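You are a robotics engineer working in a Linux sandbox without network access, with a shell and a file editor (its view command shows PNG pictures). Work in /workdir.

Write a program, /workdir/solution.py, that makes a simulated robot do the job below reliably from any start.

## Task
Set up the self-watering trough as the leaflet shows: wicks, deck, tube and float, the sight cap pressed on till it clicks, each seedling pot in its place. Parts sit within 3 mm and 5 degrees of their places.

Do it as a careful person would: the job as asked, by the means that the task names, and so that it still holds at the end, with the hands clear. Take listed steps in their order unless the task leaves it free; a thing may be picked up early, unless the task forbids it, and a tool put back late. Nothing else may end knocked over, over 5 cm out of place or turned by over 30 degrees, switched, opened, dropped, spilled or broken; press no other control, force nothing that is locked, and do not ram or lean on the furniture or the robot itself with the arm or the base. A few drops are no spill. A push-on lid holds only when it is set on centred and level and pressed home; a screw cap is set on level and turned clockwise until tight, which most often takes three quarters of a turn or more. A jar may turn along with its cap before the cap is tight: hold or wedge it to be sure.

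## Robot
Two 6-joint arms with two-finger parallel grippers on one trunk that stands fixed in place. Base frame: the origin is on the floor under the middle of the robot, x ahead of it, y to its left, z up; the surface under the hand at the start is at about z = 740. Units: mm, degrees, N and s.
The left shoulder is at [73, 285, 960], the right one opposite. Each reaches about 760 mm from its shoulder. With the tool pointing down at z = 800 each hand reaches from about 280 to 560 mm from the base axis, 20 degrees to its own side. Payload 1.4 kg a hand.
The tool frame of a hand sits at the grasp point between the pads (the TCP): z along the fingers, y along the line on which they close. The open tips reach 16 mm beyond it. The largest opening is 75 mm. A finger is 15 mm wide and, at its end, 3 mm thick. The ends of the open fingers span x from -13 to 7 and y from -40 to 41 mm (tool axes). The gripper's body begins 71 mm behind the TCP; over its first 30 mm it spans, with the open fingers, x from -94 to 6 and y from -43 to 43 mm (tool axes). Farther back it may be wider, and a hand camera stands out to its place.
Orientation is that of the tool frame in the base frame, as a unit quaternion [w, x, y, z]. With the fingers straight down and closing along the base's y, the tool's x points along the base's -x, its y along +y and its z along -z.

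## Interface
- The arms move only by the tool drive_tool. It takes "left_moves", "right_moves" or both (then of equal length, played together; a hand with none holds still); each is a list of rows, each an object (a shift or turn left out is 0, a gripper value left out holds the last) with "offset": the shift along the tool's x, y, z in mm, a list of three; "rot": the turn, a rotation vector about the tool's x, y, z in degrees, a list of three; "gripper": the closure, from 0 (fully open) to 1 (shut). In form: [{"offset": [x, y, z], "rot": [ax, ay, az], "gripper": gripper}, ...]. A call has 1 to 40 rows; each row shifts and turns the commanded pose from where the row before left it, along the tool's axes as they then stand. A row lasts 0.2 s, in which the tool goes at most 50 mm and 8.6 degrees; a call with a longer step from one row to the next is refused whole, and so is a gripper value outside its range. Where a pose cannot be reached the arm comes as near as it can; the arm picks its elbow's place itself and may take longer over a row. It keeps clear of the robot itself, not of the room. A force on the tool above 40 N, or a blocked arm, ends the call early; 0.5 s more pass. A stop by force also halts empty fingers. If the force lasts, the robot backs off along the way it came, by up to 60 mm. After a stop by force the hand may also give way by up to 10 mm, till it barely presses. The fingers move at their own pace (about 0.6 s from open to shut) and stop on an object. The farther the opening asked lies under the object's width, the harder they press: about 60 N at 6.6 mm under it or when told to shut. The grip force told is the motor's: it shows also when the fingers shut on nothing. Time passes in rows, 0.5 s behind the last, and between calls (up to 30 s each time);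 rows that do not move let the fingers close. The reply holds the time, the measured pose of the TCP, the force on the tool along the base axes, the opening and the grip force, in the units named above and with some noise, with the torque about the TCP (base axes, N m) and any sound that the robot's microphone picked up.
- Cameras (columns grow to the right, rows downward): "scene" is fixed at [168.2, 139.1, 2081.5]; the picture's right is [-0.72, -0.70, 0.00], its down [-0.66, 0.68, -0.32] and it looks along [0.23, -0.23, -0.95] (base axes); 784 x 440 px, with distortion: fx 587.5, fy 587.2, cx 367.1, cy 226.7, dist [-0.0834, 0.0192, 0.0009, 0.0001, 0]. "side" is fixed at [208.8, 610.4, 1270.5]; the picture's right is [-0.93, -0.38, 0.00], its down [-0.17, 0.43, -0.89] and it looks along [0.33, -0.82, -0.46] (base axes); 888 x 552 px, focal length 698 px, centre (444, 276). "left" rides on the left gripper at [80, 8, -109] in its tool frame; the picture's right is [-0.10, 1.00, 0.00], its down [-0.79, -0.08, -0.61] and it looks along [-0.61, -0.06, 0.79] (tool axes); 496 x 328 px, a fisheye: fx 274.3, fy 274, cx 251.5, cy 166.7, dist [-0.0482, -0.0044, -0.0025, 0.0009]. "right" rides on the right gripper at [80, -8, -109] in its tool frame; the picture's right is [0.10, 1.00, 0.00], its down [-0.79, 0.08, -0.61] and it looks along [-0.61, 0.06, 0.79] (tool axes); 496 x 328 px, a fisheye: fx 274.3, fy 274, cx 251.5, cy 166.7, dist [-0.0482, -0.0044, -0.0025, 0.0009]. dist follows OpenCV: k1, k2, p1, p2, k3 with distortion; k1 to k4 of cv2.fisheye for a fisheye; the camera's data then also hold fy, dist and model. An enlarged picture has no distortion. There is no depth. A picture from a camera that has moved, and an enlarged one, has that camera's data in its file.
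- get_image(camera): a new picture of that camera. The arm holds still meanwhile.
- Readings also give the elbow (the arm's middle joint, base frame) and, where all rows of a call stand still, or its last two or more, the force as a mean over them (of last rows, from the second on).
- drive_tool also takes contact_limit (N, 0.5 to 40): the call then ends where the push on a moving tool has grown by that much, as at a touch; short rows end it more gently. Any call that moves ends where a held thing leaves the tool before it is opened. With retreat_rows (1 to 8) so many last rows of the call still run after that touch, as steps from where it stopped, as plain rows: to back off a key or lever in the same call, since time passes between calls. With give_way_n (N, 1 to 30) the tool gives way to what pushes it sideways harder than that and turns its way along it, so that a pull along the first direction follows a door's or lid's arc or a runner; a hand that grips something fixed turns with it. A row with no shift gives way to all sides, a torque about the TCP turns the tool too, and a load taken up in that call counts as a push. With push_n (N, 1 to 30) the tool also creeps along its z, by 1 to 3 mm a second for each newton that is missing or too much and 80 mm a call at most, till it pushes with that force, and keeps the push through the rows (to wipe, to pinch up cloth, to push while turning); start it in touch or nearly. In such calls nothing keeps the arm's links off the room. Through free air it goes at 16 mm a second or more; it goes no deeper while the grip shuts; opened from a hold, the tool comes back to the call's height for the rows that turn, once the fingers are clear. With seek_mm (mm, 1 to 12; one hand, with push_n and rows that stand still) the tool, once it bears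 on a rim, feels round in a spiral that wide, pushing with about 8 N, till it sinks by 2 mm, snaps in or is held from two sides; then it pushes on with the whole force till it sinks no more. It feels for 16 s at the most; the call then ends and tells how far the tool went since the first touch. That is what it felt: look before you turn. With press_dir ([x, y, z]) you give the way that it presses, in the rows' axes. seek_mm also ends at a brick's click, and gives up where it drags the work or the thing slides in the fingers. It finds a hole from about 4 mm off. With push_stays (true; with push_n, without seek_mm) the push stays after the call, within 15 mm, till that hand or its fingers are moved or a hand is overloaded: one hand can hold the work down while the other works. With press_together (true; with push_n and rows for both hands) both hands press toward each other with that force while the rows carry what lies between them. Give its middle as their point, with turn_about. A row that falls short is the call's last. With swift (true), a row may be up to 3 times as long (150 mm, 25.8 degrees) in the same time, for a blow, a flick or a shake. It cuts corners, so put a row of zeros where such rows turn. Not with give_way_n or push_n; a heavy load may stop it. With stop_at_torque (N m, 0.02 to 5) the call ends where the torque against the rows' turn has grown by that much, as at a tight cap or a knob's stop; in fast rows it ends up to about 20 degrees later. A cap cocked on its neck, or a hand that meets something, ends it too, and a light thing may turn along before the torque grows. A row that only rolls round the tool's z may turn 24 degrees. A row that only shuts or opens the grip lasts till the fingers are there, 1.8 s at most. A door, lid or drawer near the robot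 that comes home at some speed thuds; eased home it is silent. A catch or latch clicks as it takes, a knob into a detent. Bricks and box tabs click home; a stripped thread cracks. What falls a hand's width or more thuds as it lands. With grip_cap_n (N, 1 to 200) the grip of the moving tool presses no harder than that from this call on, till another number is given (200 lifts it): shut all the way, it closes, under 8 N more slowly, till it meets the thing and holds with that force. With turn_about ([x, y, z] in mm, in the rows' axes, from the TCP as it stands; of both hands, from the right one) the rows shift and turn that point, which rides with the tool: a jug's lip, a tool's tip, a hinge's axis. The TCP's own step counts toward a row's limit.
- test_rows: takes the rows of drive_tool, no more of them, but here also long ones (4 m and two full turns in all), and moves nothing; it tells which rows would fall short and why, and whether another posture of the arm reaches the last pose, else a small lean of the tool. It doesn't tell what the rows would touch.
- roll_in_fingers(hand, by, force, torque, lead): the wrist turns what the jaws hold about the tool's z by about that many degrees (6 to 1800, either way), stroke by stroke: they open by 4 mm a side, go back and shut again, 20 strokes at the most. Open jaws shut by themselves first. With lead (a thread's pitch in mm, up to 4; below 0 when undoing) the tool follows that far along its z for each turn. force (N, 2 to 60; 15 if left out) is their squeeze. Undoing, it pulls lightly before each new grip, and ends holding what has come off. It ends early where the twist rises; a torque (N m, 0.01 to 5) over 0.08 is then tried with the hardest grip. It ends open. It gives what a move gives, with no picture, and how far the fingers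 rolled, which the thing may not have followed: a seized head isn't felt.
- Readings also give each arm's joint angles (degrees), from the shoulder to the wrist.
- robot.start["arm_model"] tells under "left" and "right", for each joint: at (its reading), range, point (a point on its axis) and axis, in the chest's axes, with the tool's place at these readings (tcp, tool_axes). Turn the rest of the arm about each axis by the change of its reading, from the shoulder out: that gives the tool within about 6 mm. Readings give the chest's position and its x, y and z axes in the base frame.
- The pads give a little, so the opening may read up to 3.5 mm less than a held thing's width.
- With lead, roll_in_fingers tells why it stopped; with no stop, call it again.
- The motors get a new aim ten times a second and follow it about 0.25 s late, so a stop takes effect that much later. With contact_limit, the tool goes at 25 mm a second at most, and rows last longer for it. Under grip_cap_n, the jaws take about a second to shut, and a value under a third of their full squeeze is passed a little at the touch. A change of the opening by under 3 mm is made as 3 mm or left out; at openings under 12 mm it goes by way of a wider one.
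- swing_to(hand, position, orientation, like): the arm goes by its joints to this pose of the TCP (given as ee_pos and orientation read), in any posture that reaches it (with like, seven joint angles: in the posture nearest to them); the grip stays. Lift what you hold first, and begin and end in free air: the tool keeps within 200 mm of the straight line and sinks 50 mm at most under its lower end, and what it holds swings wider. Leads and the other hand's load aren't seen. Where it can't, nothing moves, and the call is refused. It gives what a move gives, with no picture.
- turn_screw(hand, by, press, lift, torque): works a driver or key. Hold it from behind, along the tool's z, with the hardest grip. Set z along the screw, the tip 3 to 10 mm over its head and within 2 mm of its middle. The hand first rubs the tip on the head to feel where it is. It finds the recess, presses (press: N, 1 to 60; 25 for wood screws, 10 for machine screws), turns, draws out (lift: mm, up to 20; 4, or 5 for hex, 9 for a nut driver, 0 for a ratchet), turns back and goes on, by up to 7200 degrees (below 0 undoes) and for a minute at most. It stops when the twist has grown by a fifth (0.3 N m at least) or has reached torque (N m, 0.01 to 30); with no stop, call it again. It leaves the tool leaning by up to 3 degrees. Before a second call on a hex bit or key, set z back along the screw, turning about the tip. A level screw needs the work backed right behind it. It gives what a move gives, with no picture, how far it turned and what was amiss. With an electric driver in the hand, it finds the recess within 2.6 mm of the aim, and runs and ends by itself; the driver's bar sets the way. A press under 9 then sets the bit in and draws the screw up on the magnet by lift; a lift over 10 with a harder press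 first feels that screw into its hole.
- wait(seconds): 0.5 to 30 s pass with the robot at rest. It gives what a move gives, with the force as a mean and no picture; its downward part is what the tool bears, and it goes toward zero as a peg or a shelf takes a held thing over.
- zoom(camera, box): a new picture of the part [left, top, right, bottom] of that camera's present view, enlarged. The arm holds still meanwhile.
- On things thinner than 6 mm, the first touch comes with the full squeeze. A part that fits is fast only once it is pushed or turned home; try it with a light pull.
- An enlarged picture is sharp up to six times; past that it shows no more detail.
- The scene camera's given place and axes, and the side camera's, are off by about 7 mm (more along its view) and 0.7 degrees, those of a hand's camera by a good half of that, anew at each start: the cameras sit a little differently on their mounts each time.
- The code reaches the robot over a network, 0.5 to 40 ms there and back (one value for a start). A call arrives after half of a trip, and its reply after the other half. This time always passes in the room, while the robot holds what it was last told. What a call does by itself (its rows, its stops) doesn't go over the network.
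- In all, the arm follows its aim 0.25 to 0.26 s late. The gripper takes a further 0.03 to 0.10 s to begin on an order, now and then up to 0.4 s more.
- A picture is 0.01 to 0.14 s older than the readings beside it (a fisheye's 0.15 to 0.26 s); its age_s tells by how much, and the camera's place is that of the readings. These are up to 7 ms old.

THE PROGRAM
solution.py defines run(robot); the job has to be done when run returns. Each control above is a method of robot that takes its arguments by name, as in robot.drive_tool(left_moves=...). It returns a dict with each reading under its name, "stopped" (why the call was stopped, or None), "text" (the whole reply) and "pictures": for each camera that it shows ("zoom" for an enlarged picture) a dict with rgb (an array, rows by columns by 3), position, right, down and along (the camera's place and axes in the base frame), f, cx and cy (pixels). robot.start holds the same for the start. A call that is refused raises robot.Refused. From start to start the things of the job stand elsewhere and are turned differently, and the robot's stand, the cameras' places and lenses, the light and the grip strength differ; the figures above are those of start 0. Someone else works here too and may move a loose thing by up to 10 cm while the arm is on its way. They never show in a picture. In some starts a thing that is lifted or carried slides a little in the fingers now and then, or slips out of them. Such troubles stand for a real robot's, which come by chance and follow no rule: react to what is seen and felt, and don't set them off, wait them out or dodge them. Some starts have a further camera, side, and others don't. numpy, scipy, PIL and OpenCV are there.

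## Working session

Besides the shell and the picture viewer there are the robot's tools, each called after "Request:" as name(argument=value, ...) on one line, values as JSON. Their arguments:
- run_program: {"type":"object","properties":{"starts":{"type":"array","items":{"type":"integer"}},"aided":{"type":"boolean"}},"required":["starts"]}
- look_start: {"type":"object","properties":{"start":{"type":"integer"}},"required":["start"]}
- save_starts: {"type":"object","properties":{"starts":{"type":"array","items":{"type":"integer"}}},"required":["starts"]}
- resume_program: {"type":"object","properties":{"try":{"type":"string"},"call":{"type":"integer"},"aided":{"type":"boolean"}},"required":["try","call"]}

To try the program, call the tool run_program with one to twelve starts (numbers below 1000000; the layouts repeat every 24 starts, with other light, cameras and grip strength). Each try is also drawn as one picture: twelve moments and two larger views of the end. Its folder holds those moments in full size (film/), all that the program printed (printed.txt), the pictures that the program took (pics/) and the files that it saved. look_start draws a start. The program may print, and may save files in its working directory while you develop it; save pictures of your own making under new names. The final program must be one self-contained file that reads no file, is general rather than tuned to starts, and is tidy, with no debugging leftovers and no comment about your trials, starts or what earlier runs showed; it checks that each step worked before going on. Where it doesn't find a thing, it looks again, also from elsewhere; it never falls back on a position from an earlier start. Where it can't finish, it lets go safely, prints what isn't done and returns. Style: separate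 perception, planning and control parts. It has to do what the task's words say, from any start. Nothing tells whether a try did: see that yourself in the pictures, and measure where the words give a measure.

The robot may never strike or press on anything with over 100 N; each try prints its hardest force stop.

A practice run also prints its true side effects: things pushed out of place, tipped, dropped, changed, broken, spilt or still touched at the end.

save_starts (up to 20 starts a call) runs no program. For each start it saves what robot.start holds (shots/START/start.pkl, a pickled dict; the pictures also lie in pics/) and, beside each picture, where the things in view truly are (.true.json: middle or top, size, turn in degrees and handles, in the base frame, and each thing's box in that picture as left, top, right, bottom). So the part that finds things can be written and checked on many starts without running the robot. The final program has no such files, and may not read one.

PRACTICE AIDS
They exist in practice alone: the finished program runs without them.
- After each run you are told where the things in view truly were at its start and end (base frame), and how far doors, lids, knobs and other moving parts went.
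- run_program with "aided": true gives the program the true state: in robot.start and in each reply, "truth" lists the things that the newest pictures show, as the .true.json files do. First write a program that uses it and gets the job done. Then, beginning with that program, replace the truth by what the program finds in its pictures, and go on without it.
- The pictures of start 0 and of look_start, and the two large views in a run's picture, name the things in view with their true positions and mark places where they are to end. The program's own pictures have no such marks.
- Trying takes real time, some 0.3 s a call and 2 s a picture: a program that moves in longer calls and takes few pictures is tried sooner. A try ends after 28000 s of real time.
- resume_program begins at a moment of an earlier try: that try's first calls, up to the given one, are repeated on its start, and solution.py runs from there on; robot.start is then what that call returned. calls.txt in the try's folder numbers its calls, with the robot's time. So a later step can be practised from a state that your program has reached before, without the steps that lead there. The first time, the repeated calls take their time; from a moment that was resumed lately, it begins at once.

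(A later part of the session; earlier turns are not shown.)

```bash
cd /workdir && cat src/e_survey.py
```

```text
# ======================================================================================
# Perception: finding things on the table
# ======================================================================================

PIXEL = 1.2                                   # mm on the table for a pixel of the plan view
CORNER, EXTENT = np.array([100.0, 820.0]), np.array([860.0, 1640.0])     # its nearest left corner, and its size


def plan_view(views):
    """Joins pictures from one place into the view of a camera there that looks straight down."""
    eye = views[0].told[:3, 3]
    f, size = (eye[2] - TABLE) / PIXEL, tuple((EXTENT / PIXEL).astype(int))
    centre = (eye[:2] - CORNER) * (1, -1) / PIXEL
    axes = np.diag([1.0, -1.0, -1.0])
    total, weight = np.zeros((*size[::-1], 3), np.float32), np.full((*size[::-1], 1), 1e-9, np.float32)
    for view in views:
        lens = np.array([[view.f, 0, view.centre[0]], [0, view.f, view.centre[1]], [0, 0, 1]])
        H = lens @ view.told[:3, :3].T @ axes @ np.array([[1, 0, -centre[0]], [0, 1, -centre[1]], [0, 0, f]])
        inside = cv2.distanceTransform(np.pad(np.ones(view.size[::-1] - 2, np.uint8), 1), cv2.DIST_L1, 3)
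        image, inside = (cv2.warpPerspective(a.astype(np.float32), H, size, flags=cv2.INTER_LINEAR | cv2.WARP_INVERSE_MAP)
                         for a in (view.rgb, inside))
        shared = (inside > 2) & (weight[..., 0] > 4)
        if shared.sum() > 500:
            image *= (total[shared] / weight[shared]).mean(0) / image[shared].mean(0)
        total += image * inside[..., None] ** 2
        weight += inside[..., None] ** 2
    rgb = np.clip(total / weight, 0, 255).astype(np.uint8)
    return View(dict(rgb=rgb, f=f, cx=centre[0] + 0.5, cy=centre[1] + 0.5, position=eye, right=axes[0], down=axes[1], along=axes[2]))


def disc(radius):
    return cv2.getStructuringElement(cv2.MORPH_ELLIPSE, (2 * int(radius / PIXEL) + 1,) * 2)


def main_patch(mask):
    """The largest connected patch of a plan view's mask in front of the robot."""
    count, labels = cv2.connectedComponents(mask.astype(np.uint8), connectivity=4)
    middle = labels[len(labels) // 6:-len(labels) // 6, int(230 / PIXEL):int(600 / PIXEL)]
    return labels == 1 + np.bincount(middle.ravel(), minlength=count + 2)[1:].argmax()


def lookup(image, pixels):
    x, y = np.moveaxis(np.rint(pixels).astype(int), -1, 0)
    return image[np.clip(y, 0, image.shape[0] - 1), np.clip(x, 0, image.shape[1] - 1)]


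def resting_poses(kind, lying):
    """The ways that a part can rest on the table over the origin."""
    if not kind.round:
        turns = {LEAFLET: (224, 320), BLOCK: (0, 180)}.get(kind, (0, 360))
        return frame(about(2, np.arange(*turns, 4)), TABLE * UP)
    if not lying:
        return frame(None, TABLE * UP)[None]
    turns = about(2, np.arange(0, 180 if kind.reversible else 360, 6)) @ about(1, 90)
    return frame(turns, (TABLE + kind.radius) * UP - turns[..., 2] * kind.height / 2)


def fallen_poses(kind):
    """The same for a part that may also lean on something."""
    if not kind.round:
        return resting_poses(kind, False)
    leans = ((0, 360), (14, 45), (75, 8), (90, 6), (105, 8))[:5 - kind.reversible]
    turns = np.array([about(2, turn) @ about(1, lean) for lean, step in leans for turn in range(0, 360, step)])
    lowest = (turns[:, 2] @ kind.corners().T).min(1)
    return frame(turns, np.outer(TABLE - lowest, UP) - turns[..., 2] * (1, 1, 0) * kind.height / 2)


def sweep(view, eye, shape, poses, spots, plausible, blur):
    """Scores a shape's edges for every pose moved to every spot; gives the best (score, pose) of each neighbourhood.

    `plausible` gives, for a pose, the spots that are worth scoring and a head start for each. `eye` is the camera's pose.
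    """
    found, back = [], inv(eye)
    for pose in poses:
        worth, bonus = plausible(pose, spots)
        cells = (worth[:, :2] // 160) @ (100, 1)
        for cell in np.unique(cells):
            here = worth[cells == cell]
            middle = here.mean(0)
            T = back @ shifted(pose, middle)
            samples = Samples(view, shape, T, ())
            if len(samples) < 8:
                continue
            some = np.linspace(0, len(samples) - 1, min(len(samples), 70)).astype(int)
            pixels = view.project(apply(T, samples.points[some]) + ((here - middle) @ eye[:3, :3])[:, None])
            scores = saturate(view.response(pixels, samples.normals[some], samples.cues[some], blur)).mean(1)
            scores += bonus[cells == cell]
            for _ in range(4):
                best = scores.argmax()
                found.append((scores[best], shifted(pose, here[best])))
                scores[np.linalg.norm(here - here[best], axis=1) < 15] = -1
    return sorted(found, key=lambda item: -item[0])


def distinct(rough, kind, tries, count):
    """The best `count` poses of a sweep that differ from each other, with up to `tries` of them at one place."""
    poses, tried = [], np.zeros((0, 2, 3))
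    for _, pose in rough:
        marks = apply(pose, [UP * kind.height / 2, kind.corners()[0]])
        apart = np.linalg.norm(tried - marks, axis=2)
        if (apart[:, 0] < 25).sum() < tries and (apart[:, 1] > 10).all():
            poses, tried = poses + [pose], np.vstack([tried, marks[None]])
            if len(poses) == count:
                break
    return poses


def spots_round(point, within, step):
    """A grid at height 0 round a point, as far as the table may extend."""
    spots = np.stack(np.meshgrid(np.arange(170, 860, step), np.arange(-760, 760, step), 0.0), -1).reshape(-1, 3)
    return spots[np.linalg.norm(spots[:, :2] - point[:2], axis=1) < within]


def opened(mask, radius):
    return cv2.morphologyEx(mask.astype(np.uint8), cv2.MORPH_OPEN, disc(radius)) > 0


class Survey:
    """Finds parts in a plan view, one after the other; what is left over is clutter."""

    def __init__(self, view, eye):
        self.view, self.eye = view, eye
        gx, gy = view.slopes(1.2)
        self.plain = opened((np.sqrt((gx ** 2 + gy ** 2).mean(2)) < 0.085) & (view.rgb.max(2) > 0), 5)
        self.bare = main_patch(self.plain)
        self.unexplained = ~self.bare & (view.rgb.max(2) > 0)
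        self.shaded = np.zeros(self.bare.shape, bool)
        self.known = []

    def pixels(self, points):
        return self.view.project(apply(inv(self.eye), points))

    def silhouette(self, kind, pose, margin):
        mask = np.zeros(self.bare.shape, np.uint8)
        cv2.fillConvexPoly(mask, cv2.convexHull(np.rint(self.pixels(apply(pose, kind.corners()))).astype(np.int32)), 1)
        return cv2.dilate(mask, disc(margin)) > 0

    def explain(self, kind, pose):
        self.known.append((kind.shape, inv(self.eye) @ pose, 0.5))
        self.unexplained &= ~self.silhouette(kind, pose, 4)
        self.shaded |= self.silhouette(kind, pose, 22)

    def overlook(self, points, radius):
        """Leaves out what lies behind a thick line through the points, such as an arm."""
        mask = np.zeros(self.bare.shape, np.uint8)
        width = 2 * radius * self.view.f / apply(inv(self.eye), points)[:, 2].min()
        cv2.polylines(mask, [np.rint(self.pixels(points)).astype(np.int32)], False, 1, int(width))
        self.unexplained &= mask == 0

    def _plausible(self, kind, mask, pose, spots):
        """A part lies where the mask is, with some bare table and little that is unexplained round it."""
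        def share(points, of=mask):
            return lookup(of, self.pixels(points + spots[:, None])).mean(1)
        if kind.round:
            inside = apply(pose, np.outer((0.1, 0.3, 0.6, 0.9), UP * kind.steps[0][1]))
            outside, most = ring_points(kind.radius + 35, 0, n=12) + inside.mean(0), 0.55
            least, bare = (0.2, 0.3) if kind is CAP else (0.4, 0.1)
            spots = spots[share(outside, self.bare) > bare]
        else:
            x, y, a, b, _ = kind.slabs[0]
            rim = np.array([(i, j, 0) for i in (-1, -0.5, 0, 0.5, 1) for j in (-1, 1)] + [(-1, 0, 0), (1, 0, 0)])
            inside, outside = (apply(pose, rim * (a, b, 0) + np.sign(rim) * margin + (x, y, 0)) for margin in (-3, 25))
            least, most = 0.65, 0.75
            spots = spots[share(inside[4:6]) > 0]
        spots = spots[share(inside) > least]
        spots = spots[share(outside) < most]
        return spots, (0.1 if kind.round else 0.4) * (share(inside) - share(outside))

    def alone(self, kind, pose):
        """The share of bare table round a part at this pose."""
        return lookup(self.bare, self.pixels(ring_points(kind.radius + 35, 0, n=12) + apply(pose, kind.shape.centre))).mean()

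    def fit(self, kind, pose, covariance):
        return fit_shape(self.view, kind.far_shape, inv(self.eye) @ pose, covariance, self.known)

    def candidates(self, kind, poses, near, within):
        """Fits of the part's shape within some distance of a point."""
        mask = opened(self.unexplained, 2) if kind.round else self.unexplained
        step, tries = (1.5, 6) if kind is CAP else (2.0, 2) if kind.round else (5.0, 3)
        spots = spots_round(near, within, step)
        small = opened(mask & ~opened(mask, kind.radius + 25), 2) if kind.round else mask
        spots = spots[lookup(cv2.dilate(small.astype(np.uint8), disc(9)), self.pixels(spots + TABLE * UP)) > 0]
        rough = sweep(self.view, self.eye, kind.far_shape, poses, spots,
                      lambda *a: self._plausible(kind, mask, *a), 1.5 if kind.round else 3)
        fits = [self.fit(kind, pose, level_variances(pose, (step, step, 8), (0.6, 0.6, 4)))
                for pose in distinct(rough, kind, tries, tries * (8 if kind.round else 3))]
        fits = sorted((f for f in fits if f and f.seen > 0.4), key=lambda f: -f.score)
        for pose in [kind.turned_round(self.eye @ f.pose) for f in fits[:2] if kind.two_ended]:
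            fits.append(self.fit(kind, pose, level_variances(pose, (6, 6, 4) if kind.round else 2, (0.6, 0.6, 3))))
        return [f for f in fits if f]


class Clutter:
    """The things that the survey left unexplained, as heaps that are the higher the wider they are."""

    CELL = 6.0

    def __init__(self, survey):
        self.origin = np.array([CORNER[0], CORNER[1] - EXTENT[1], TABLE])
        spots = self.origin + self.CELL * np.moveaxis(np.indices((*(EXTENT / self.CELL).astype(int), 1)), 0, -1)[:, :, 0]
        pixels = survey.pixels(spots)
        free = main_patch(survey.plain | survey.shaded)
        self.table = lookup(free, pixels)
        front = np.median(ndimage.binary_erosion(self.table, iterations=2).argmax(0)) + 2
        heaps = lookup(opened(~free & survey.unexplained, 6), pixels)
        heaps[:int(front)] = self.table[:int(front)] = False
        self.front = self.origin[0] + self.CELL * front
        heaps[-1] = True
        height = np.where(heaps, np.minimum(80 + 1.5 * self.CELL * ndimage.distance_transform_edt(heaps), 300), -1)
        self.field = self.CELL * ndimage.distance_transform_edt(self.CELL * np.arange(60) > height[..., None]).astype(np.float32)

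    def _cells(self, points):
        return np.clip(np.rint((points - self.origin) / self.CELL).astype(int), 0, np.array(self.field.shape) - 1)

    def distance(self, points):
        return self.field[tuple(self._cells(points).T)]

    def on_table(self, points):
        return self.table[tuple(np.moveaxis(self._cells(points), -1, 0)[:2])]


class Thing(Node):
    """One part. Its state is "lost", "loose", "held" or "seated"."""

    def __init__(self, belief, kind):
        super().__init__(belief, None, np.eye(4), variances(1, 1))
        self.kind, self.state, self.place = kind, "lost", None
        self.last_seen = None      # where a hand last saw or held it before it got lost
        self.refuted = []          # (place, weight) where it seemed to be, but wasn't
        self.sighted = False       # a hand has seen it where it is
        self.rechecked = False     # a hand has missed it once
        self.concealed = False     # the scene camera doesn't show it

    @property
    def middle(self):
        return apply(self.pose, self.kind.shape.centre)

    @property
    def corners(self):
        return apply(self.pose, self.kind.corners())

    @property
    def top(self):
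        return max(prism[-1] for prism in self.kind.prisms(self.pose))

    @property
    def lying(self):
        return self.pose[2, 2] < 0.7

    def rest(self, pose, shift, turn):
        """Sets the part down on the table, to within `shift` mm and `turn` degrees."""
        lean = 2.0 if self.kind is FLOAT or pose[2, 2] < 0.7 else 0.25
        self.put(None, pose, level_variances(pose, (shift, shift, 0.4 + lean / 2), (lean, lean, turn)))
        self.state, self.concealed = "loose", False

    def lose(self):
        """Keeps the last known pose only as a place to begin the search."""
        if self.sighted:
            self.last_seen = self.middle
        self.put(None, self.pose, variances(1, 1))
        self.state = "lost"

    def refute(self, weight):
        """Gives up the estimate, and notes with some weight that this place may have been a false find."""
        self.refuted.append((self.middle, weight))
        self.sighted &= not weight
        self.lose()

    def refutations(self, pose):
        """How much speaks against finding the part at about this pose."""
        return sum(weight for place, weight in self.refuted if np.linalg.norm(apply(pose, self.kind.shape.centre) - place) < 25)

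    def grip(self, tool, grasp):
        """Hands the part over to a tool whose pads have centred and squared it."""
        T = inv(tool.pose) @ self.pose
        if self.kind.reversible and (grasp.pose @ T)[2, 2] < 0:
            T = T @ frame(about(0, 180), self.kind.height * UP)
        pads = frame(None, Grasp.PAD)
        width, centre = grasp.pose[:3, 1], apply(grasp.pose, Grasp.PAD)
        across = T[:3, :3] @ width
        if self.kind.round and abs(width[2]) < 0.5:
            square = turn_onto(T[:3, 2], T[:3, 2] * (1, 0, 1))
        else:
            square = turn_onto(across, (0, np.sign(across[1]), 0))
        T = pads @ frame(square) @ inv(pads) @ T
        self.state = "held"
        self.put(tool, shifted(T, -apply(T, centre) * (0, 1, 0)), variances(0.25, 0.4))
        self.doubt(self.shake() / 4)

    def seat(self, seat):
        self.put(seat.guide, seat.local, variances((0.8, 0.8, 0.6), 1.0 if self.kind.round else 0.3))
        self.state, self.place = "seated", seat

    def shake(self):
        """How the part may have moved unnoticed, as the covariance of its twist."""
        if self.state == "held":
            A = adjoint(inv(self.local) @ frame(None, Grasp.PAD))
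            return A @ variances((2, 0.3, 2), (1, 4, 1)) @ A.T
        if self.state == "seated":
            return variances((0.7, 0.7, 1.5), 1.2 if self.kind.round else 0.5)
        lean = 1.0 if self.kind is FLOAT or self.lying else 0.1
        return level_variances(self.pose, (2.5, 2.5, 0.1), (lean, lean, 4 if self.kind.round else 1))

    def in_full_view(self, camera, view):
        X = apply(inv(camera.pose), self.corners)
        return bool(view.holds(view.project(X)).all() and (X[:, 2] > 20).all())


class Bench:
    """All that is known of the things on the table."""

    SURE = {TROUGH: 0.3, LEAFLET: 0.35, BLOCK: 0.4, DECK: 0.45, CAP: 0.2, TUBE: 0.36, WICK: 0.42, FLOAT: 0.36}

    def __init__(self):
        self.belief = Belief()
        kinds = [TROUGH, LEAFLET, DECK, BLOCK, FLOAT, *POTS.values(), TUBE, WICK, WICK, WICK, CAP]
        self.things = [Thing(self.belief, kind) for kind in kinds]
        self.trough, self.leaflet, self.deck, self.block, self.float, *pots, self.tube = self.things[:9]
        self.pots, self.wicks, self.cap = dict(zip(POTS, pots)), self.things[9:12], self.things[12]
        self.clutter = None

    @property
    def landmark(self):
        """What best shows where the trough is."""
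        return self.deck if self.deck.state == "seated" else self.trough

    def stand_in(self, thing):
        return self.landmark if thing is self.trough else thing

    def either_way(self, thing):
        """Whether the thing's ends may be mistaken; a trough with parts in it can't have turned round unnoticed."""
        filled = thing is self.trough and any(t.state == "seated" for t in self.things)
        return thing.kind.two_ended and not filled

    def standing(self, without=()):
        return [t for t in self.things if t.state in ("loose", "seated") and t not in without]

    def neighbours(self, point, within):
        """The loose things round a point, the largest first."""
        near = [t for t in self.standing([self.leaflet])
                if t.state == "loose" and np.linalg.norm(t.middle - point) < within + t.kind.radius]
        return sorted(near, key=lambda t: -t.kind.radius)

    def fits_with(self, thing, pose):
        """Whether a pose agrees with what is known: the place isn't taken, and a filled trough hasn't turned round."""
        middle = apply(pose, thing.kind.shape.centre)
        if thing is self.trough:
            return self.either_way(thing) or pose[:3, 0] @ thing.pose[:3, 0] > 0
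        if self.leaflet.state != "lost" and (np.abs(apply(inv(self.leaflet.pose), middle)[:2] - (0, 150)) < (210, 150)).all():
            return False
        return not any(np.linalg.norm((t.middle - middle)[:2]) < 11 for t in self.standing()
                       if t.kind is thing.kind or {t.kind, thing.kind} == {WICK, FLOAT})

    def hidden_share(self, points, eye, without):
        """The share of the points that other things hide from an eye."""
        hidden = [t.kind.screen.hides(apply(inv(t.pose), points), apply(inv(t.pose), eye), 1.0) for t in self.standing(without)]
        return np.any(hidden, axis=0).mean()

    def perches(self, kind, point, within):
        """Spots round a point, with their heights over the table, on which a part may have come to rest."""
        spots = spots_round(point, within, 3.0 if kind.round else 6.0)
        perches, inside = [spots], (LEDGE + PLATE,) if self.deck.state == "seated" else (FLOOR + 3, 30, RIM)
        for base, half, levels in ((self.trough, (135, 40), inside), (self.block, (115, 22), (BLOCK.height,))):
            over = np.abs(apply(inv(base.pose), spots)[:, :2]) < np.array(half) + (0 if kind.round else 90)
            perches += [spots[over.all(1)] + level * UP for level in levels if base.state == "loose"]
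        return np.vstack(perches)

    def survey(self, viewer, view, arms):
        """Brings all things up to date from a plan view; `arms` are the joints' places of the arms in it."""
        survey = Survey(view, viewer.pose)
        for points in arms:
            survey.overlook(points, 70)
        for thing in self.standing():
            if thing.state == "loose" and not thing.concealed and not self._confirm(survey, viewer, thing):
                thing.lose()
        for thing in self.things:
            if thing.state == "lost":
                self._search(survey, viewer, thing)
            if thing.state in ("loose", "seated") and (thing.state == "loose" or self.trough.state == "loose"):
                survey.explain(thing.kind, thing.pose)
        return survey

    def _confirm(self, survey, viewer, thing):
        """Whether the thing still is where it was."""
        thing.doubt(level_variances(thing.pose, (1, 1, 0), (0, 0, 0.5)))
        T, covariance = self.belief.expect(viewer, thing)
        screens = [(t.kind.shape, inv(viewer.pose) @ t.pose, 1.0) for t in self.standing([thing])]
        fit = fit_shape(survey.view, thing.kind.far_shape, T, covariance + variances(1, 0.5), screens)
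        return bool(fit) and (fit.score > 0.85 * self.SURE.get(thing.kind, 0.27) or fit.seen < 0.25)

    def _search(self, survey, viewer, thing):
        kind, least = thing.kind, self.SURE.get(thing.kind, 0.27)
        if kind is not TROUGH and self.trough.state == "lost":
            return
        near, within = (np.array([500.0, 0, 0]), 900) if kind is TROUGH else (self.trough.middle, 620)
        if kind is LEAFLET:
            near, within = near + (290, 0, 0), 300
        elif thing.last_seen is not None:
            near, within = thing.last_seen, 330
        attempts = [lambda: self._in_block(survey)] if kind is FLOAT and self.block.state == "loose" else []
        for lying in ((True, False) if kind is CAP else (False, True) if kind.round else (False,)):
            attempts.append(lambda lying=lying: survey.candidates(kind, resting_poses(kind, lying), near, within))
        for attempt in attempts:
            fits = [(fit, survey.eye @ fit.pose) for fit in attempt() if fit and fit.score > least]
            fits = [(fit.score + 0.1 * survey.alone(kind, pose) - 0.1 * (np.linalg.norm(pose[:2, 3] - near[:2]) / 620) ** 2, fit)
                    for fit, pose in fits if thing.refutations(pose) < 1 and self.fits_with(thing, pose)]
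            if fits:
                return self._adopt(survey, viewer, thing, max(fits, key=lambda f: f[0])[1])

    def _in_block(self, survey):
        """Fits of the float in the block's holes."""
        poses = [self.block.pose @ frame(None, (x, 0, 5)) for x in (-43, 43)]
        return [fit_shape(survey.view, FLOAT.shape, inv(survey.eye) @ pose, variances((2, 2, 1), (2, 2, 0.1)),
                          [(BLOCK.shape, inv(survey.eye) @ self.block.pose, -3)]) for pose in poses]

    def _adopt(self, survey, viewer, thing, fit):
        pose, kind = survey.eye @ fit.pose, thing.kind
        if kind.round and pose[2, 2] < 0.7:
            pose = frame(turn_onto(pose[:3, 2], pose[:3, 2] * (1, 1, 0)) @ pose[:3, :3], (*pose[:2, 3], TABLE + kind.radius))
        else:
            in_block = kind is FLOAT and self.block.state == "loose" and np.linalg.norm(pose[:2, 3] - self.block.middle[:2]) < 55
            pose = flat_pose(*pose[:2, 3], TABLE + 5 * in_block, heading(pose[:3, 0]))
        thing.rest(pose, 30, 10)
        thing.sighted = False
        self.belief.update(viewer, thing, fit.blurred(variances((0.7, 0.7, 3), (3, 3, 0.7))))
        survey.eye = viewer.pose
```

```bash
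cd /workdir && cat dev/log.py dev/ed.py dev/t42.py; cat dev/build.py
```

```text
import pickle as _pk, time as _time, traceback as _tb, io as _io, zlib as _zl, base64 as _b64
np.set_printoptions(precision=2,suppress=True,linewidth=200)
_F=open('out.txt','w'); _S=dict(n=0,calls=0,truth=[],job=None,t0=_time.time())
def P(*a): print(*a,file=_F,flush=True)
def _dg(d): return d/np.r_[1,1,1,DEG,DEG,DEG]
_fit=fit_shape
def fit_shape(view,shape,T,cov,screens=()):
    f=_fit(view,shape,T,cov,screens); l=_S.get('last')
    if not l or not l[-1] or (f and f.count>=14 and f.score>l[-1].score+0.04): _S['last']=(view,shape,T,cov,screens,f)
    return f
_measure=Eyes.measure
def _m(self,hand,view,thing):
    _S['last']=None; before=thing.pose; T0,c0=self.belief.expect(hand.camera,thing); r=_measure(self,hand,view,thing)
    if _S['last']:
        _,shape,T,cov,screens,f=_S['last']; _S['n']+=1; n=_S['n']
        d=(hand.camera.pose[:3,:3]@(f.pose[:3,3]-T0[:3,3])) if f else None
        P(f"  m{n} c{view.call} {thing.kind.name}/{thing.state} {r}",f"n{f.count} found {f.found:.2f} score {f.score:.2f} sur {f.surprise(T0,c0):.0f} d {d} lean {angle_between(f.pose[:3,2],T0[:3,2]):.1f} at {thing.pose[:3,3].round()}" if f else '')
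        _pk.dump(dict(call=view.call,f=view.f,centre=view.centre,kind=thing.kind.name,T=T,cov=cov,fit=f and f.pose,gap=hand.gap,cam=hand.camera.pose,tool=hand.pose,
            screens=[(next((t.kind.name for t in self.bench.things if t.kind.screen is s),'hand'),p,g) for s,p,g in screens]),_M); _M.flush()
    else: P(f"  m- c{view.call} {thing.kind.name}/{thing.state} None")
    return r
_M=open('meas.pkl','wb')
Eyes.measure=_m
_zoom=Camera.zoom
def _z(self,*a):
    v=_zoom(self,*a); v.call=_S['calls']; open('zooms.txt','a').write(f'{v.call}\n'); return v
Camera.zoom=_z
def _trace(cls,name,fmt=lambda *a,**k:'',after=None):
    if not hasattr(cls,name): return
    f=getattr(cls,name)
    def g(self,*a,**k):
        if fmt: P(f"{name} [c{_S['calls']} {_time.time()-_S['t0']:.0f}s]",fmt(self,*a,**k))
        r=f(self,*a,**k)
        if after: P(f"   {name} c{_S['calls']} ->",r,after(self,*a,**k))
        return r
    setattr(cls,name,g)
def _tl(T): return f"az {heading(-T[:3,0]):.0f} tilt {-np.arctan2(T[2,0],-T[2,2])/DEG:.0f} at {T[:3,3].round()}"
def _rel(seat,thing):
    T=inv(seat.pose)@thing.pose; return f"rel {seat.pose[:3,:3]@T[:3,3]} off {seat.offset(thing):.2f} lean {seat.lean(thing):.1f}"
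_trace(Handler,'approach',lambda s,t,h:f"{t.kind.name} {h.hand.side} {_tl(h.take)} -> {_tl(h.leave)} {'seat' if h.target.seat else 'stop'}")
_trace(Handler,'take',lambda s,t,h:f"{t.kind.name} {h.hand.side} {_tl(h.take)} w {h.grasp.width} play {h.source.play}",lambda s,t,h:f"gap {h.hand.gap} slip {_dg(twist_between(inv(h.grasp.pose),t.local))}")
_trace(Handler,'insert',lambda s,h,si:f"{_tl(h.pose)} drop {si.drop:.0f} gap {h.gap}")
_trace(Handler,'set_down',lambda s,h,si:f"{_tl(h.pose)} gap {h.gap}")
_trace(Handler,'look_in',None,lambda s,h,se:_rel(se,h.held))
_trace(Handler,'lower',None,lambda s,h,se,z,w=0:f"to {z} w{w} {_rel(se,h.held)} F {h.force}")
_trace(Hand,'bear',None,lambda s,st,p:f"load {st[-1][1]} miss {apply(s.pose,p)-apply(st[-1][0],p)} turn {_dg(twist_between(st[-1][0],s.pose))[3:]} F {s.force}")
_trace(Handler,'sits',None,lambda s,h,v,t:f"{t.kind.name} {_rel(t.place,t)}")
_trace(Eyes,'find_fingers',None,lambda s,h:h.side)
_trace(Handler,'sight',lambda s,h,t:t.kind.name)
_trace(Eyes,'search',None,lambda s,h,t,p,*a:f'{t.kind.name} round {p} at {t.middle} axis {t.pose[:3,2]}')
_trace(Handler,'release',lambda s,h,si:f"F {h.force}")
_trace(Eyes,'survey',after=lambda s:[t.kind.name for t in s.bench.things if t.state=='lost'])
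_settle=Hand.settle
def _st(self,pose,*a,**k):
    c=_S['calls']; r=_settle(self,pose,*a,**k); d=twist_between(self.pose,pose)
    P(f"    settle {_S['calls']-c} left {self.pose[:3,:3]@d[:3]} {np.linalg.norm(d[3:])/DEG:.1f} F {self.force}")
    return r
Hand.settle=_st
_D=open('drive.pkl','wb')
_drive=Hand.drive
def _dr(self,path,*a,**k):
    q0=self.arm.solve(self.tool.told)[0]; r=_drive(self,path,*a,**k)
    _pk.dump(dict(call=_S['calls'],side=self.side,q0=q0,goal=path[-1],n=len(path),told=self.tool.told,aim=self.aim,lead=self.lead.state.copy(),force=self.force,torque=self.reply[self.side+'_torque'],k=k),_D); _D.flush()
    if not r and not self.reply['stopped']: P('   SHORT',_S['calls'],self.reply['text'][-300:])
    return r
Hand.drive=_dr
class _Rob:
    def __init__(s,r): s.r=r; s.start=r.start; s.Refused=r.Refused
    def __getattr__(s,n):
        def call(**k):
            _S['calls']+=1; r=getattr(s.r,n)(**k)
            if r.get('stopped'): P('   STOP',_S['calls'],r['stopped'])
            odd=[l for l in r['text'].split('\n') if not l.startswith(('time:','left_','right_','chest ','left joints','right joints','stops so far')) and l.strip()]
            if odd and n!='zoom': P('   TEXT',_S['calls'],odd)
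            if r.get('truth'): _S['truth']=r['truth']
            return r
        return call
_KINDS={k.name:k for k in (TROUGH,LEAFLET,BLOCK,WICK,DECK,TUBE,FLOAT,CAP,*POTS.values())}
_CLS={c.__name__:c for c in list(globals().values()) if isinstance(c,type)}
class _Pk(_pk.Pickler):
    def persistent_id(s,o):
        if isinstance(o,Kind): return ('kind',o.name)
        if isinstance(o,_Rob): return ('rob',)
        if isinstance(o,type) and _CLS.get(o.__name__) is o and o.__module__==Job.__module__: return ('cls',o.__name__)
        if isinstance(o,View): return ('view',o.f,o.centre,o.told,o.size)
        if o is _S['rob'].Refused: return ('refused',)
        if isinstance(o,np.ndarray) and o.size>1e6 and o.dtype==np.float32: return ('field',np.minimum(o,250).astype(np.uint8).tobytes(),o.shape)
        if isinstance(o,np.ndarray) and o.ndim==3 and o.dtype==np.uint8: return ('pic',o.shape)
class _Un(_pk.Unpickler):
    def persistent_load(s,p):
        if p[0]=='field': return np.frombuffer(p[1],np.uint8).reshape(p[2]).astype(np.float32)
        if p[0]=='refused': return _S['rob'].Refused
        if p[0]=='view':
            v=View.__new__(View); v.f,v.centre,v.told,v.size=p[1:]; return v
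        if p[0]=='pic': return np.zeros(p[1],np.uint8)
        return {'kind':lambda:_KINDS[p[1]],'rob':lambda:_S['rob'],'cls':lambda:_CLS[p[1]],'none':lambda:None}[p[0]]()
def checkpoint(tag):
    b=_io.BytesIO(); _Pk(b).dump((_S['job'],_S['calls'])); open(f"ck{_S['calls']}",'wb').write(_zl.compress(b.getvalue())); P('CHECKPOINT',_S['calls'],tag)
def _ck(cls,name):
    f=getattr(cls,name)
    def g(self,*a,**k):
        checkpoint(name); return f(self,*a,**k)
    setattr(cls,name,g)
_ck(Job,'advance')
_init=Job.__init__
def _ji(self,robot): _init(self,robot); _S['job']=self
Job.__init__=_ji
_run=run
_print=print
def print(*a,**k):
    if 'file' not in k: _print('!!',*a,file=_F,flush=True)
    _print(*a,**k)
STATE=None
def resumed(job): job.work(); job.finish()
def run(robot):
    _S['rob']=_Rob(robot)
    try:
        if STATE:
            _S['job'],_S['calls']=_Un(_io.BytesIO(_zl.decompress(_b64.b64decode(STATE)))).load(); resumed(_S['job'])
        else: _run(_S['rob'])
    except Exception: P(_tb.format_exc()); _print(_tb.format_exc()[-400:])
    P('END',_S['calls'],round(_time.time()-_S['t0']),'s, cpu',round(_time.process_time()))
def sub(p,a,b):
    p='/workdir/src/'+p.replace('src/',''); s=open(p).read(); assert s.count(a)==1,(p,a,s.count(a)); open(p,'w').write(s.replace(a,b))
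def between(p,a,b,new):
    p='/workdir/src/'+p.replace('src/',''); s=open(p).read(); i=s.index(a); j=s.index(b,i) if b else len(s); open(p,'w').write(s[:i]+new+s[j:])
from vm import *
cases=pickle.load(open('/workdir/cache/wickheld.pkl','rb'))
def mk(cue,prof=[(5.4, 0), (7, 2.8), (7, 33.2), (5.4, 36)]): return Shape().bound((0,0,18),20).turned(prof,cue)
def mixed(lo=False):
    s=mk(RED); k=(s.edges[:,2]>33)|(lo&(s.edges[:,2]<3)); s.edges[k,9:12]=0
    s.cones=[(a,b,c,d,ANY if b>33 or (lo and d<3) else e,n) for a,b,c,d,e,n in s.cones]; return s
for name,shape in (('red',mk(RED)),('any',mk(ANY)),('top',mixed()),('ends',mixed(True))):
    R=[]
    for run,c,m,pic in cases:
        v=View(pic); T=m['T']; local=inv(m['tool'])@m['cam']@T
        A=adjoint(inv(local)@frame(None,Grasp.PAD)); cov=A@variances((2,0.4,2),(1,3,1))@A.T
        f=fit_shape(v,shape,T,cov,scr(m))
        D=inv(m['tool'])@m['cam']@f.pose
        pitch=(np.arctan2(D[0,2],-D[2,2])-np.arctan2(local[0,2],-local[2,2]))/DEG
        R.append((f.found,f.score,pitch,*(D[:3,3]-local[:3,3])))
        if abs(pitch)>4.5: print('   ',name,run,c,np.array(R[-1]))
    R=np.array(R); print(name,'median',np.median(R,0),'sd',R.std(0),'found min',np.sort(R[:,0])[:4])
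import glob,sys,base64,os
src=''.join(open(f).read() for f in sorted(glob.glob('/workdir/src/*.py')))
for f in sys.argv[1:]:
    src+='\n\n'+(f"STATE={base64.b64encode(open(f,'rb').read())!r}" if os.path.basename(f).startswith('ck') else open(f).read())
open('/workdir/solution.py','w').write(src.rstrip()+'\n'); compile(src,'s','exec')
```

```bash
cd /workdir/dev && cat > e_tmp.py <<'EOF'
from ed import *
sub('a_geometry.py','''    def edges_from(self, eye):''','''    def pale(self, above):
        """The edges above this height may show as a change of any kind."""
        self.edges[self.edges[:, 2] > above, 9:12] = 0
        self.cones = [(r0, z0, r1, z1, cue * (z0 <= above), n) for r0, z0, r1, z1, cue, n in self.cones]
        return self

    def edges_from(self, eye):''')
sub('a_geometry.py','''        bent = np.arccos(np.clip((span ** 2 - upper ** 2 - fore ** 2) / (2 * upper * fore), -1, 1))''',
'''        bent = np.arccos(np.clip((span ** 2 - upper ** 2 - fore ** 2) / (2 * upper * fore), -1, np.cos(self.LEAST_BEND * DEG)))''')
sub('a_geometry.py','''    FLIP = np.diag([-1.0, 1.0, -1.0])
''','''    FLIP = np.diag([-1.0, 1.0, -1.0])
    LEAST_BEND = 10      # the elbow is never stretched farther
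''')
sub('b_parts.py','''WICK = Kind("wick", wick_shape(), side''','''WICK = Kind("wick", wick_shape().pale(33), side''')
sub('b_parts.py','''            steps=[(7, 36)], reversible=True)''','''            steps=[(7, 36)], reversible=True, far_shape=wick_shape())''')
sub('b_parts.py','''(-15, 0, 10, 20, 30, 40), 10, 1.5, (0, 180))''','''(-15, 0, 10, 20, 30, 40), 10, 8, (0, 180))''')
sub('d_belief.py','''OFFSET = np.array([1.2, 1.5, 1.5, 2.0, 2.0, 2.0])''','''OFFSET = np.array([1.7, 1.5, 1.5, 2.7, 2.2, 2.7])''')
sub('e_teyes.py','''            thing.doubt(moved + (thing.state == "loose") * level_variances(thing.pose, (40, 40, 0), (0, 0, 10)))
''','''            pushed = moved + level_variances(thing.pose, (40, 40, 0), (0, 0, 10))
            explains = best.surprise(T, covariance) - best.surprise(T, covariance + pushed) > 16
            thing.doubt(pushed if thing.state == "loose" and explains else moved)
''')
sub('h_hand.py','''        self.doubt(0.025 + 0.008''','''        short = np.clip(short, -2.5, 2.5)
        self.doubt(0.025 + 0.008''')
sub('h_hand.py','''        self.state[:, 1] = np.clip(''','''        self.state[:, 0] = np.clip(self.state[:, 0], -3, 3)
        self.state[:, 1] = np.clip(''')
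between('i_handle.py','    def measure_held(self, hand):','    # ---- taking','''    def measure_held(self, hand):
        """Measures how the part sits in the fingers; tells what `Eyes.measure` tells."""
        thing = hand.held
        thing.doubt(thing.shake() / 100)
        return self.eyes.measure(hand, self.eyes.picture(hand, [thing], 8), thing)

''')
between('i_handle.py','    def carry(self, hand, sites):','    def release(','''    def carry(self, hand, sites):
        """Takes the held part to a place above the best of the sites, and tells which; None if none will do.

        A part that has slid in the fingers on the way gets a new plan.
        """
        thing = hand.held
        for _ in range(3):
            placing, grip = self.planner.placing(thing, hand, sites), thing.local
            if not placing:
                return None
            site, pose = placing
            self.travel(hand, shifted(pose, site.rise * UP))
            if self.measure_held(hand) is False and site.seat:
                raise Trouble(f"the {thing.kind.name} isn't seen in the fingers")
            if np.linalg.norm((grip - thing.local)[:3, 3]) < 4 and angle_between(grip[:3, 2], thing.local[:3, 2]) < 4:
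                break
        return site

''')
sub('i_handle.py','''        self.eyes.measure(hand, self.eyes.picture(hand, [thing], 8), thing)
        hand.settle(self.holding_at(hand, shifted(site.pose, 5 * UP)), 0.8)''','''        hand.settle(self.holding_at(hand, shifted(site.pose, 5 * UP)), 0.8)''')
sub('i_handle.py','''        self.measure_held(hand)
        self.bench.trough.doubt''','''        self.bench.trough.doubt''')
sub('i_handle.py','''        return self.holding_at(hand, shifted(seat.pose, height * UP))
''','''        pose = self.holding_at(hand, shifted(seat.pose, height * UP))
        if hand.arm.solve(pose)[1] < -1.5:
            raise Trouble(f"the arm can't bring the {hand.held.kind.name} to its place as it is held")
        return pose
''')
sub('i_handle.py','''        return hand.pose[2, 3] - goal[2, 3] < 3
''','''        miss = (hand.pose - goal)[:3, 3]
        return miss[2] < 3 and np.hypot(*miss[:2]) < 6
''')
EOF
python3 e_tmp.py && cd .. && sed -i "s/P('END',_S\['calls'\],round(_time.time()-_S\['t0'\]),'s, cpu',round(_time.process_time()))/P('END',_S['calls'],round(_time.time()-_S['t0']),'s, cpu',round(_time.process_time()),'MB',__import__('resource').getrusage(0).ru_maxrss\/\/1024)/" dev/log.py && tail -1 dev/log.py && cat src/c_edges.py && python3 dev/build.py dev/log.py
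```

```text
    P('END',_S['calls'],round(_time.time()-_S['t0']),'s, cpu',round(_time.process_time()),'MB',__import__('resource').getrusage(0).ru_maxrss//1024)
# ======================================================================================
# Perception: fitting a shape's edges to a picture
# ======================================================================================

class View:
    """An enlarged (pinhole) picture and the pose of its camera as the robot tells it."""

    def __init__(self, picture):
        self.rgb = np.asarray(picture["rgb"])
        self.f, self.centre = picture["f"], np.array([picture["cx"], picture["cy"]]) - 0.5
        self.told = camera_pose(picture)
        self.size = np.array(self.rgb.shape[1::-1])
        self.log = np.log(self.rgb.astype(np.float32) + 20)
        self._slopes = {}

    def project(self, X):
        return self.centre + self.f * X[..., :2] / np.maximum(X[..., 2:], 1.0)

    def rays(self, pixels):
        pixels = np.asarray(pixels, float)
        return np.concatenate([(pixels - self.centre) / self.f, np.ones(pixels.shape[:-1] + (1,))], -1)

    def holds(self, pixels, border=3):
        return ((pixels >= border) & (pixels <= self.size - 1 - border)).all(-1)

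    def slopes(self, blur):
        """Gradients of the log colours, scaled so that a step gives its height."""
        if blur not in self._slopes:
            soft = cv2.GaussianBlur(self.log, (0, 0), blur)
            gain = np.sqrt(2 * np.pi * (blur ** 2 + 0.8)) / 8
            self._slopes[blur] = [cv2.Sobel(soft, -1, dx, 1 - dx, scale=gain) for dx in (1, 0)]
        return self._slopes[blur]

    def response(self, pixels, normals, cues, blur):
        """The strength of the expected edge at the pixels; the last axes run over the edge samples."""
        at = np.ascontiguousarray(pixels, np.float32).reshape(-1, len(normals), 2)
        gx, gy = (cv2.remap(g, at, None, cv2.INTER_LINEAR) for g in self.slopes(blur))
        n, cues = normals.astype(np.float32), cues.astype(np.float32)
        across = gx * n[:, :1] + gy * n[:, 1:]
        along = gy * n[:, :1] - gx * n[:, 1:]
        signed = np.einsum("mnc,nc->mn", across, cues) - 0.6 * np.abs(np.einsum("mnc,nc->mn", along, cues))
        free = ~cues.any(1)
        if free.any():
            power = [np.sqrt(np.einsum("mnc,mnc->mn", g[:, free], g[:, free]) / 3) for g in (across, along)]
            signed[:, free] = power[0] - 0.8 * power[1]
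        return signed


def camera_pose(picture):
    axes = np.array([picture[k] for k in ("right", "down", "along")], float).T
    return frame(Rotation.from_matrix(axes).as_matrix(), picture["position"])


class Samples:
    """The visible edge samples of a shape at the pose T (in the camera's frame)."""

    def __init__(self, view, shape, T, screens):
        eye = inv(T)[:3, 3]
        rows = shape.edges_from(eye)
        X = apply(T, rows[:, :3])
        keep = (X[:, 2] > 20) & view.holds(view.project(X))
        keep[keep] = ~shape.hides(rows[keep, :3], eye, -0.25)
        unscreened = keep.sum()
        for other, pose, grow in screens:
            back = inv(pose)
            keep[keep] = ~other.hides(apply(back, X[keep]), back[:3, 3], grow)
        self.seen = keep.sum() / max(unscreened, 1)
        rows, X = rows[keep], X[keep]
        pixels = view.project(X)
        tangent = view.project(X + 0.1 * rows[:, 3:6] @ T[:3, :3].T) - pixels
        normals = unit(tangent[:, ::-1] * (1, -1))
        inside = ((view.project(X + 0.1 * unit(rows[:, 6:9]) @ T[:3, :3].T) - pixels) * normals).sum(1)
        scale = 0.1 * view.f / X[:, 2]
        clear = (np.abs(inside) > 0.12 * scale) & (np.linalg.norm(tangent, axis=1) > 0.1 * scale)
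        self.points, self.cues, self.pixels = rows[clear, :3], rows[clear, 9:], pixels[clear]
        self.normals = (normals * np.sign(inside)[:, None])[clear]
        X = X[clear]
        self.scale = view.f / X[:, 2]
        moves = [np.broadcast_to(a, X.shape) for a in T[:3, :3].T]
        moves += [np.cross(a, X - T[:3, 3]) for a in T[:3, :3].T]
        moves = np.stack(moves, -1)
        self.jacobian = (moves[:, :2] - (X[:, :2] / X[:, 2:])[:, :, None] * moves[:, 2:]) * self.scale[:, None, None]

    def __len__(self):
        return len(self.points)


class Fit:
    """A shape's pose in a picture: the twist from `pose` that the edges ask for is inv(info) @ pull."""

    def __init__(self, pose, info, pull, samples, found, score):
        self.pose, self.info, self.pull = pose, info, pull
        self.count, self.seen = len(samples), samples.seen      # edge samples, and the share that nothing screens
        self.found, self.score = found, score                   # the share that lies on edges, and how well

    def blurred(self, covariance):
        """The same fit, trusted no further than this covariance."""
        soften = np.linalg.inv(np.eye(6) + self.info @ covariance)
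        self.info, self.pull = soften @ self.info, soften @ self.pull
        return self

    def surprise(self, T, covariance):
        """The squared distance, in standard deviations, from an expected pose."""
        pull = self.info @ twist_between(T, self.pose) + self.pull
        step = np.linalg.solve(np.eye(6) + self.info @ covariance, pull)
        return step @ covariance @ step


def saturate(response):
    return response / (np.abs(response) + 0.15)


def search_poses(view, shape, T, root, screens, rng):
    """Annealed random search round T; `root` is the square root of the twist's covariance."""
    samples = Samples(view, shape, T, screens)
    if len(samples) < 8:
        return []
    some = rng.permutation(len(samples))[:140]
    points, normals, cues = samples.points[some], samples.normals[some], samples.cues[some]
    spread = np.sqrt(np.mean(np.sum((samples.jacobian[some] @ root) ** 2, axis=(1, 2))))
    if spread < 1.5:
        return []
    extent = np.linalg.norm(samples.pixels.std(0))
    _, gains, axes = np.linalg.svd((samples.jacobian[some] @ root).reshape(-1, 6), full_matrices=False)
    gains = gains / np.sqrt(len(some))
    blurs = [b for b in (12, 8, 5, 3, 2) if b <= max(2, min(spread / 1.5, extent / 4))]
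    z = rng.standard_normal((int(np.clip(60 * (spread / blurs[0]) ** 2, 1000, 6000)), 6)) * 1.3
    z[0] = 0
    for blur in blurs[:1] + blurs + [2]:
        d = z @ root.T
        local = points @ Rotation.from_rotvec(d[:, 3:]).as_matrix().transpose(0, 2, 1) + d[:, None, :3]
        score = saturate(view.response(view.project(apply(T, local)), normals, cues, blur)).mean(1)
        order = np.argsort(0.004 * (z ** 2).sum(1) - score)
        best = z[order[:40]]
        jitter = np.minimum(0.5, 0.7 * blur / np.maximum(gains, 1e-6))
        z = np.vstack([best, np.repeat(best, 20, 0) + (rng.standard_normal((800, 6)) * jitter) @ axes])
    chosen = []
    for candidate in best:
        if all(np.linalg.norm(gains * (axes @ (candidate - c))) > 2.0 for c in chosen):
            chosen.append(candidate)
    return [twisted(T, root @ c) for c in chosen[:3]]


def edge_offsets(view, samples, reach):
    """For each sample the offset (px) along its normal to the likeliest edge, and that edge's strength."""
    steps = np.arange(-reach, reach + 0.25, 0.5)
    at = samples.pixels + steps[:, None, None] * samples.normals
    tangents = samples.normals[:, ::-1] * (1, -1)
    profile = sum(view.response(at + s * tangents, samples.normals, samples.cues, 0.8) for s in (-1.5, 0, 1.5)) / 3
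    peak = np.zeros(profile.shape, bool)
    peak[1:-1] = (profile[1:-1] >= profile[:-2]) & (profile[1:-1] > profile[2:])
    worth = np.where(peak, profile, 0) * np.exp(-1.5 * (steps / reach) ** 2)[:, None]
    k, n = np.clip(worth.argmax(0), 1, len(steps) - 2), np.arange(len(samples))
    before, top, after = profile[k - 1, n], profile[k, n], profile[k + 1, n]
    fraction = np.clip((after - before) / np.maximum(2 * (2 * top - before - after), 1e-6), -0.5, 0.5)
    return steps[k] + 0.5 * fraction, np.where(peak[k, n], np.maximum(top, 0), 0)


def refine_pose(view, shape, T, prior, prior_info, screens):
    """Robust least squares on the edges, from the pose T on. Edges of one cue share an unknown bias."""
    for reach in (6, 4, 3, 3):
        samples = Samples(view, shape, T, screens)
        if len(samples) < 8:
            return None
        offsets, strength = edge_offsets(view, samples, reach)
        group = np.unique(samples.cues @ (1, 2, 4), return_inverse=True)[1]
        A = np.c_[np.einsum("ni,nik->nk", samples.normals, samples.jacobian), np.eye(group.max() + 1)[group]]
        noise = np.hypot(0.35, 0.12 * samples.scale)
        trust = np.clip((strength - 0.03) / 0.08, 0, 1)
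        known = np.eye(A.shape[1]) / (0.8 * noise.mean()) ** 2
        known[:6, :6] = prior_info
        back, d = np.r_[twist_between(T, prior), np.zeros(A.shape[1] - 6)], np.zeros(A.shape[1])
        for width in (reach / 1.5, reach / 2.5, reach / 3.5, reach / 3.5):
            weight = trust / noise ** 2 / (1 + ((offsets - A @ d) / np.maximum(width, 1.5 * noise)) ** 2) ** 2
            weight *= min(1.0, 40 / len(samples))
            info = A.T @ (A * weight[:, None])
            d = np.linalg.solve(info + known, A.T @ (weight * offsets) + known @ back)
        T, left = twisted(T, d[:6]), offsets - A @ d
    close = np.exp(-0.5 * (left / (2 * noise)) ** 2)
    found = float(np.mean((np.abs(left) < 2.5 * noise) & (trust > 0.4)))
    back = twist_between(T, prior)
    score = float(np.mean(close * saturate(strength))) - 0.002 * back @ prior_info @ back
    info = info[:6, :6] - info[:6, 6:] @ np.linalg.solve((info + known)[6:, 6:], info[6:, :6])
    return Fit(T, info, A[:, :6].T @ (weight * left), samples, found, score)


def fit_shape(view, shape, T, covariance, screens=()):
    """The best fit of a shape that is expected at T (camera frame) with this covariance of its twist."""
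    covariance = covariance + np.diag([1e-4] * 3 + [1e-8] * 3)
    root, prior_info = np.linalg.cholesky(covariance), np.linalg.inv(covariance)
    starts = [T] + search_poses(view, shape, T, root, screens, np.random.default_rng(0))
    fits = [refine_pose(view, shape, start, T, prior_info, screens) for start in starts]
    return max((f for f in fits if f), key=lambda f: f.score, default=None)
```

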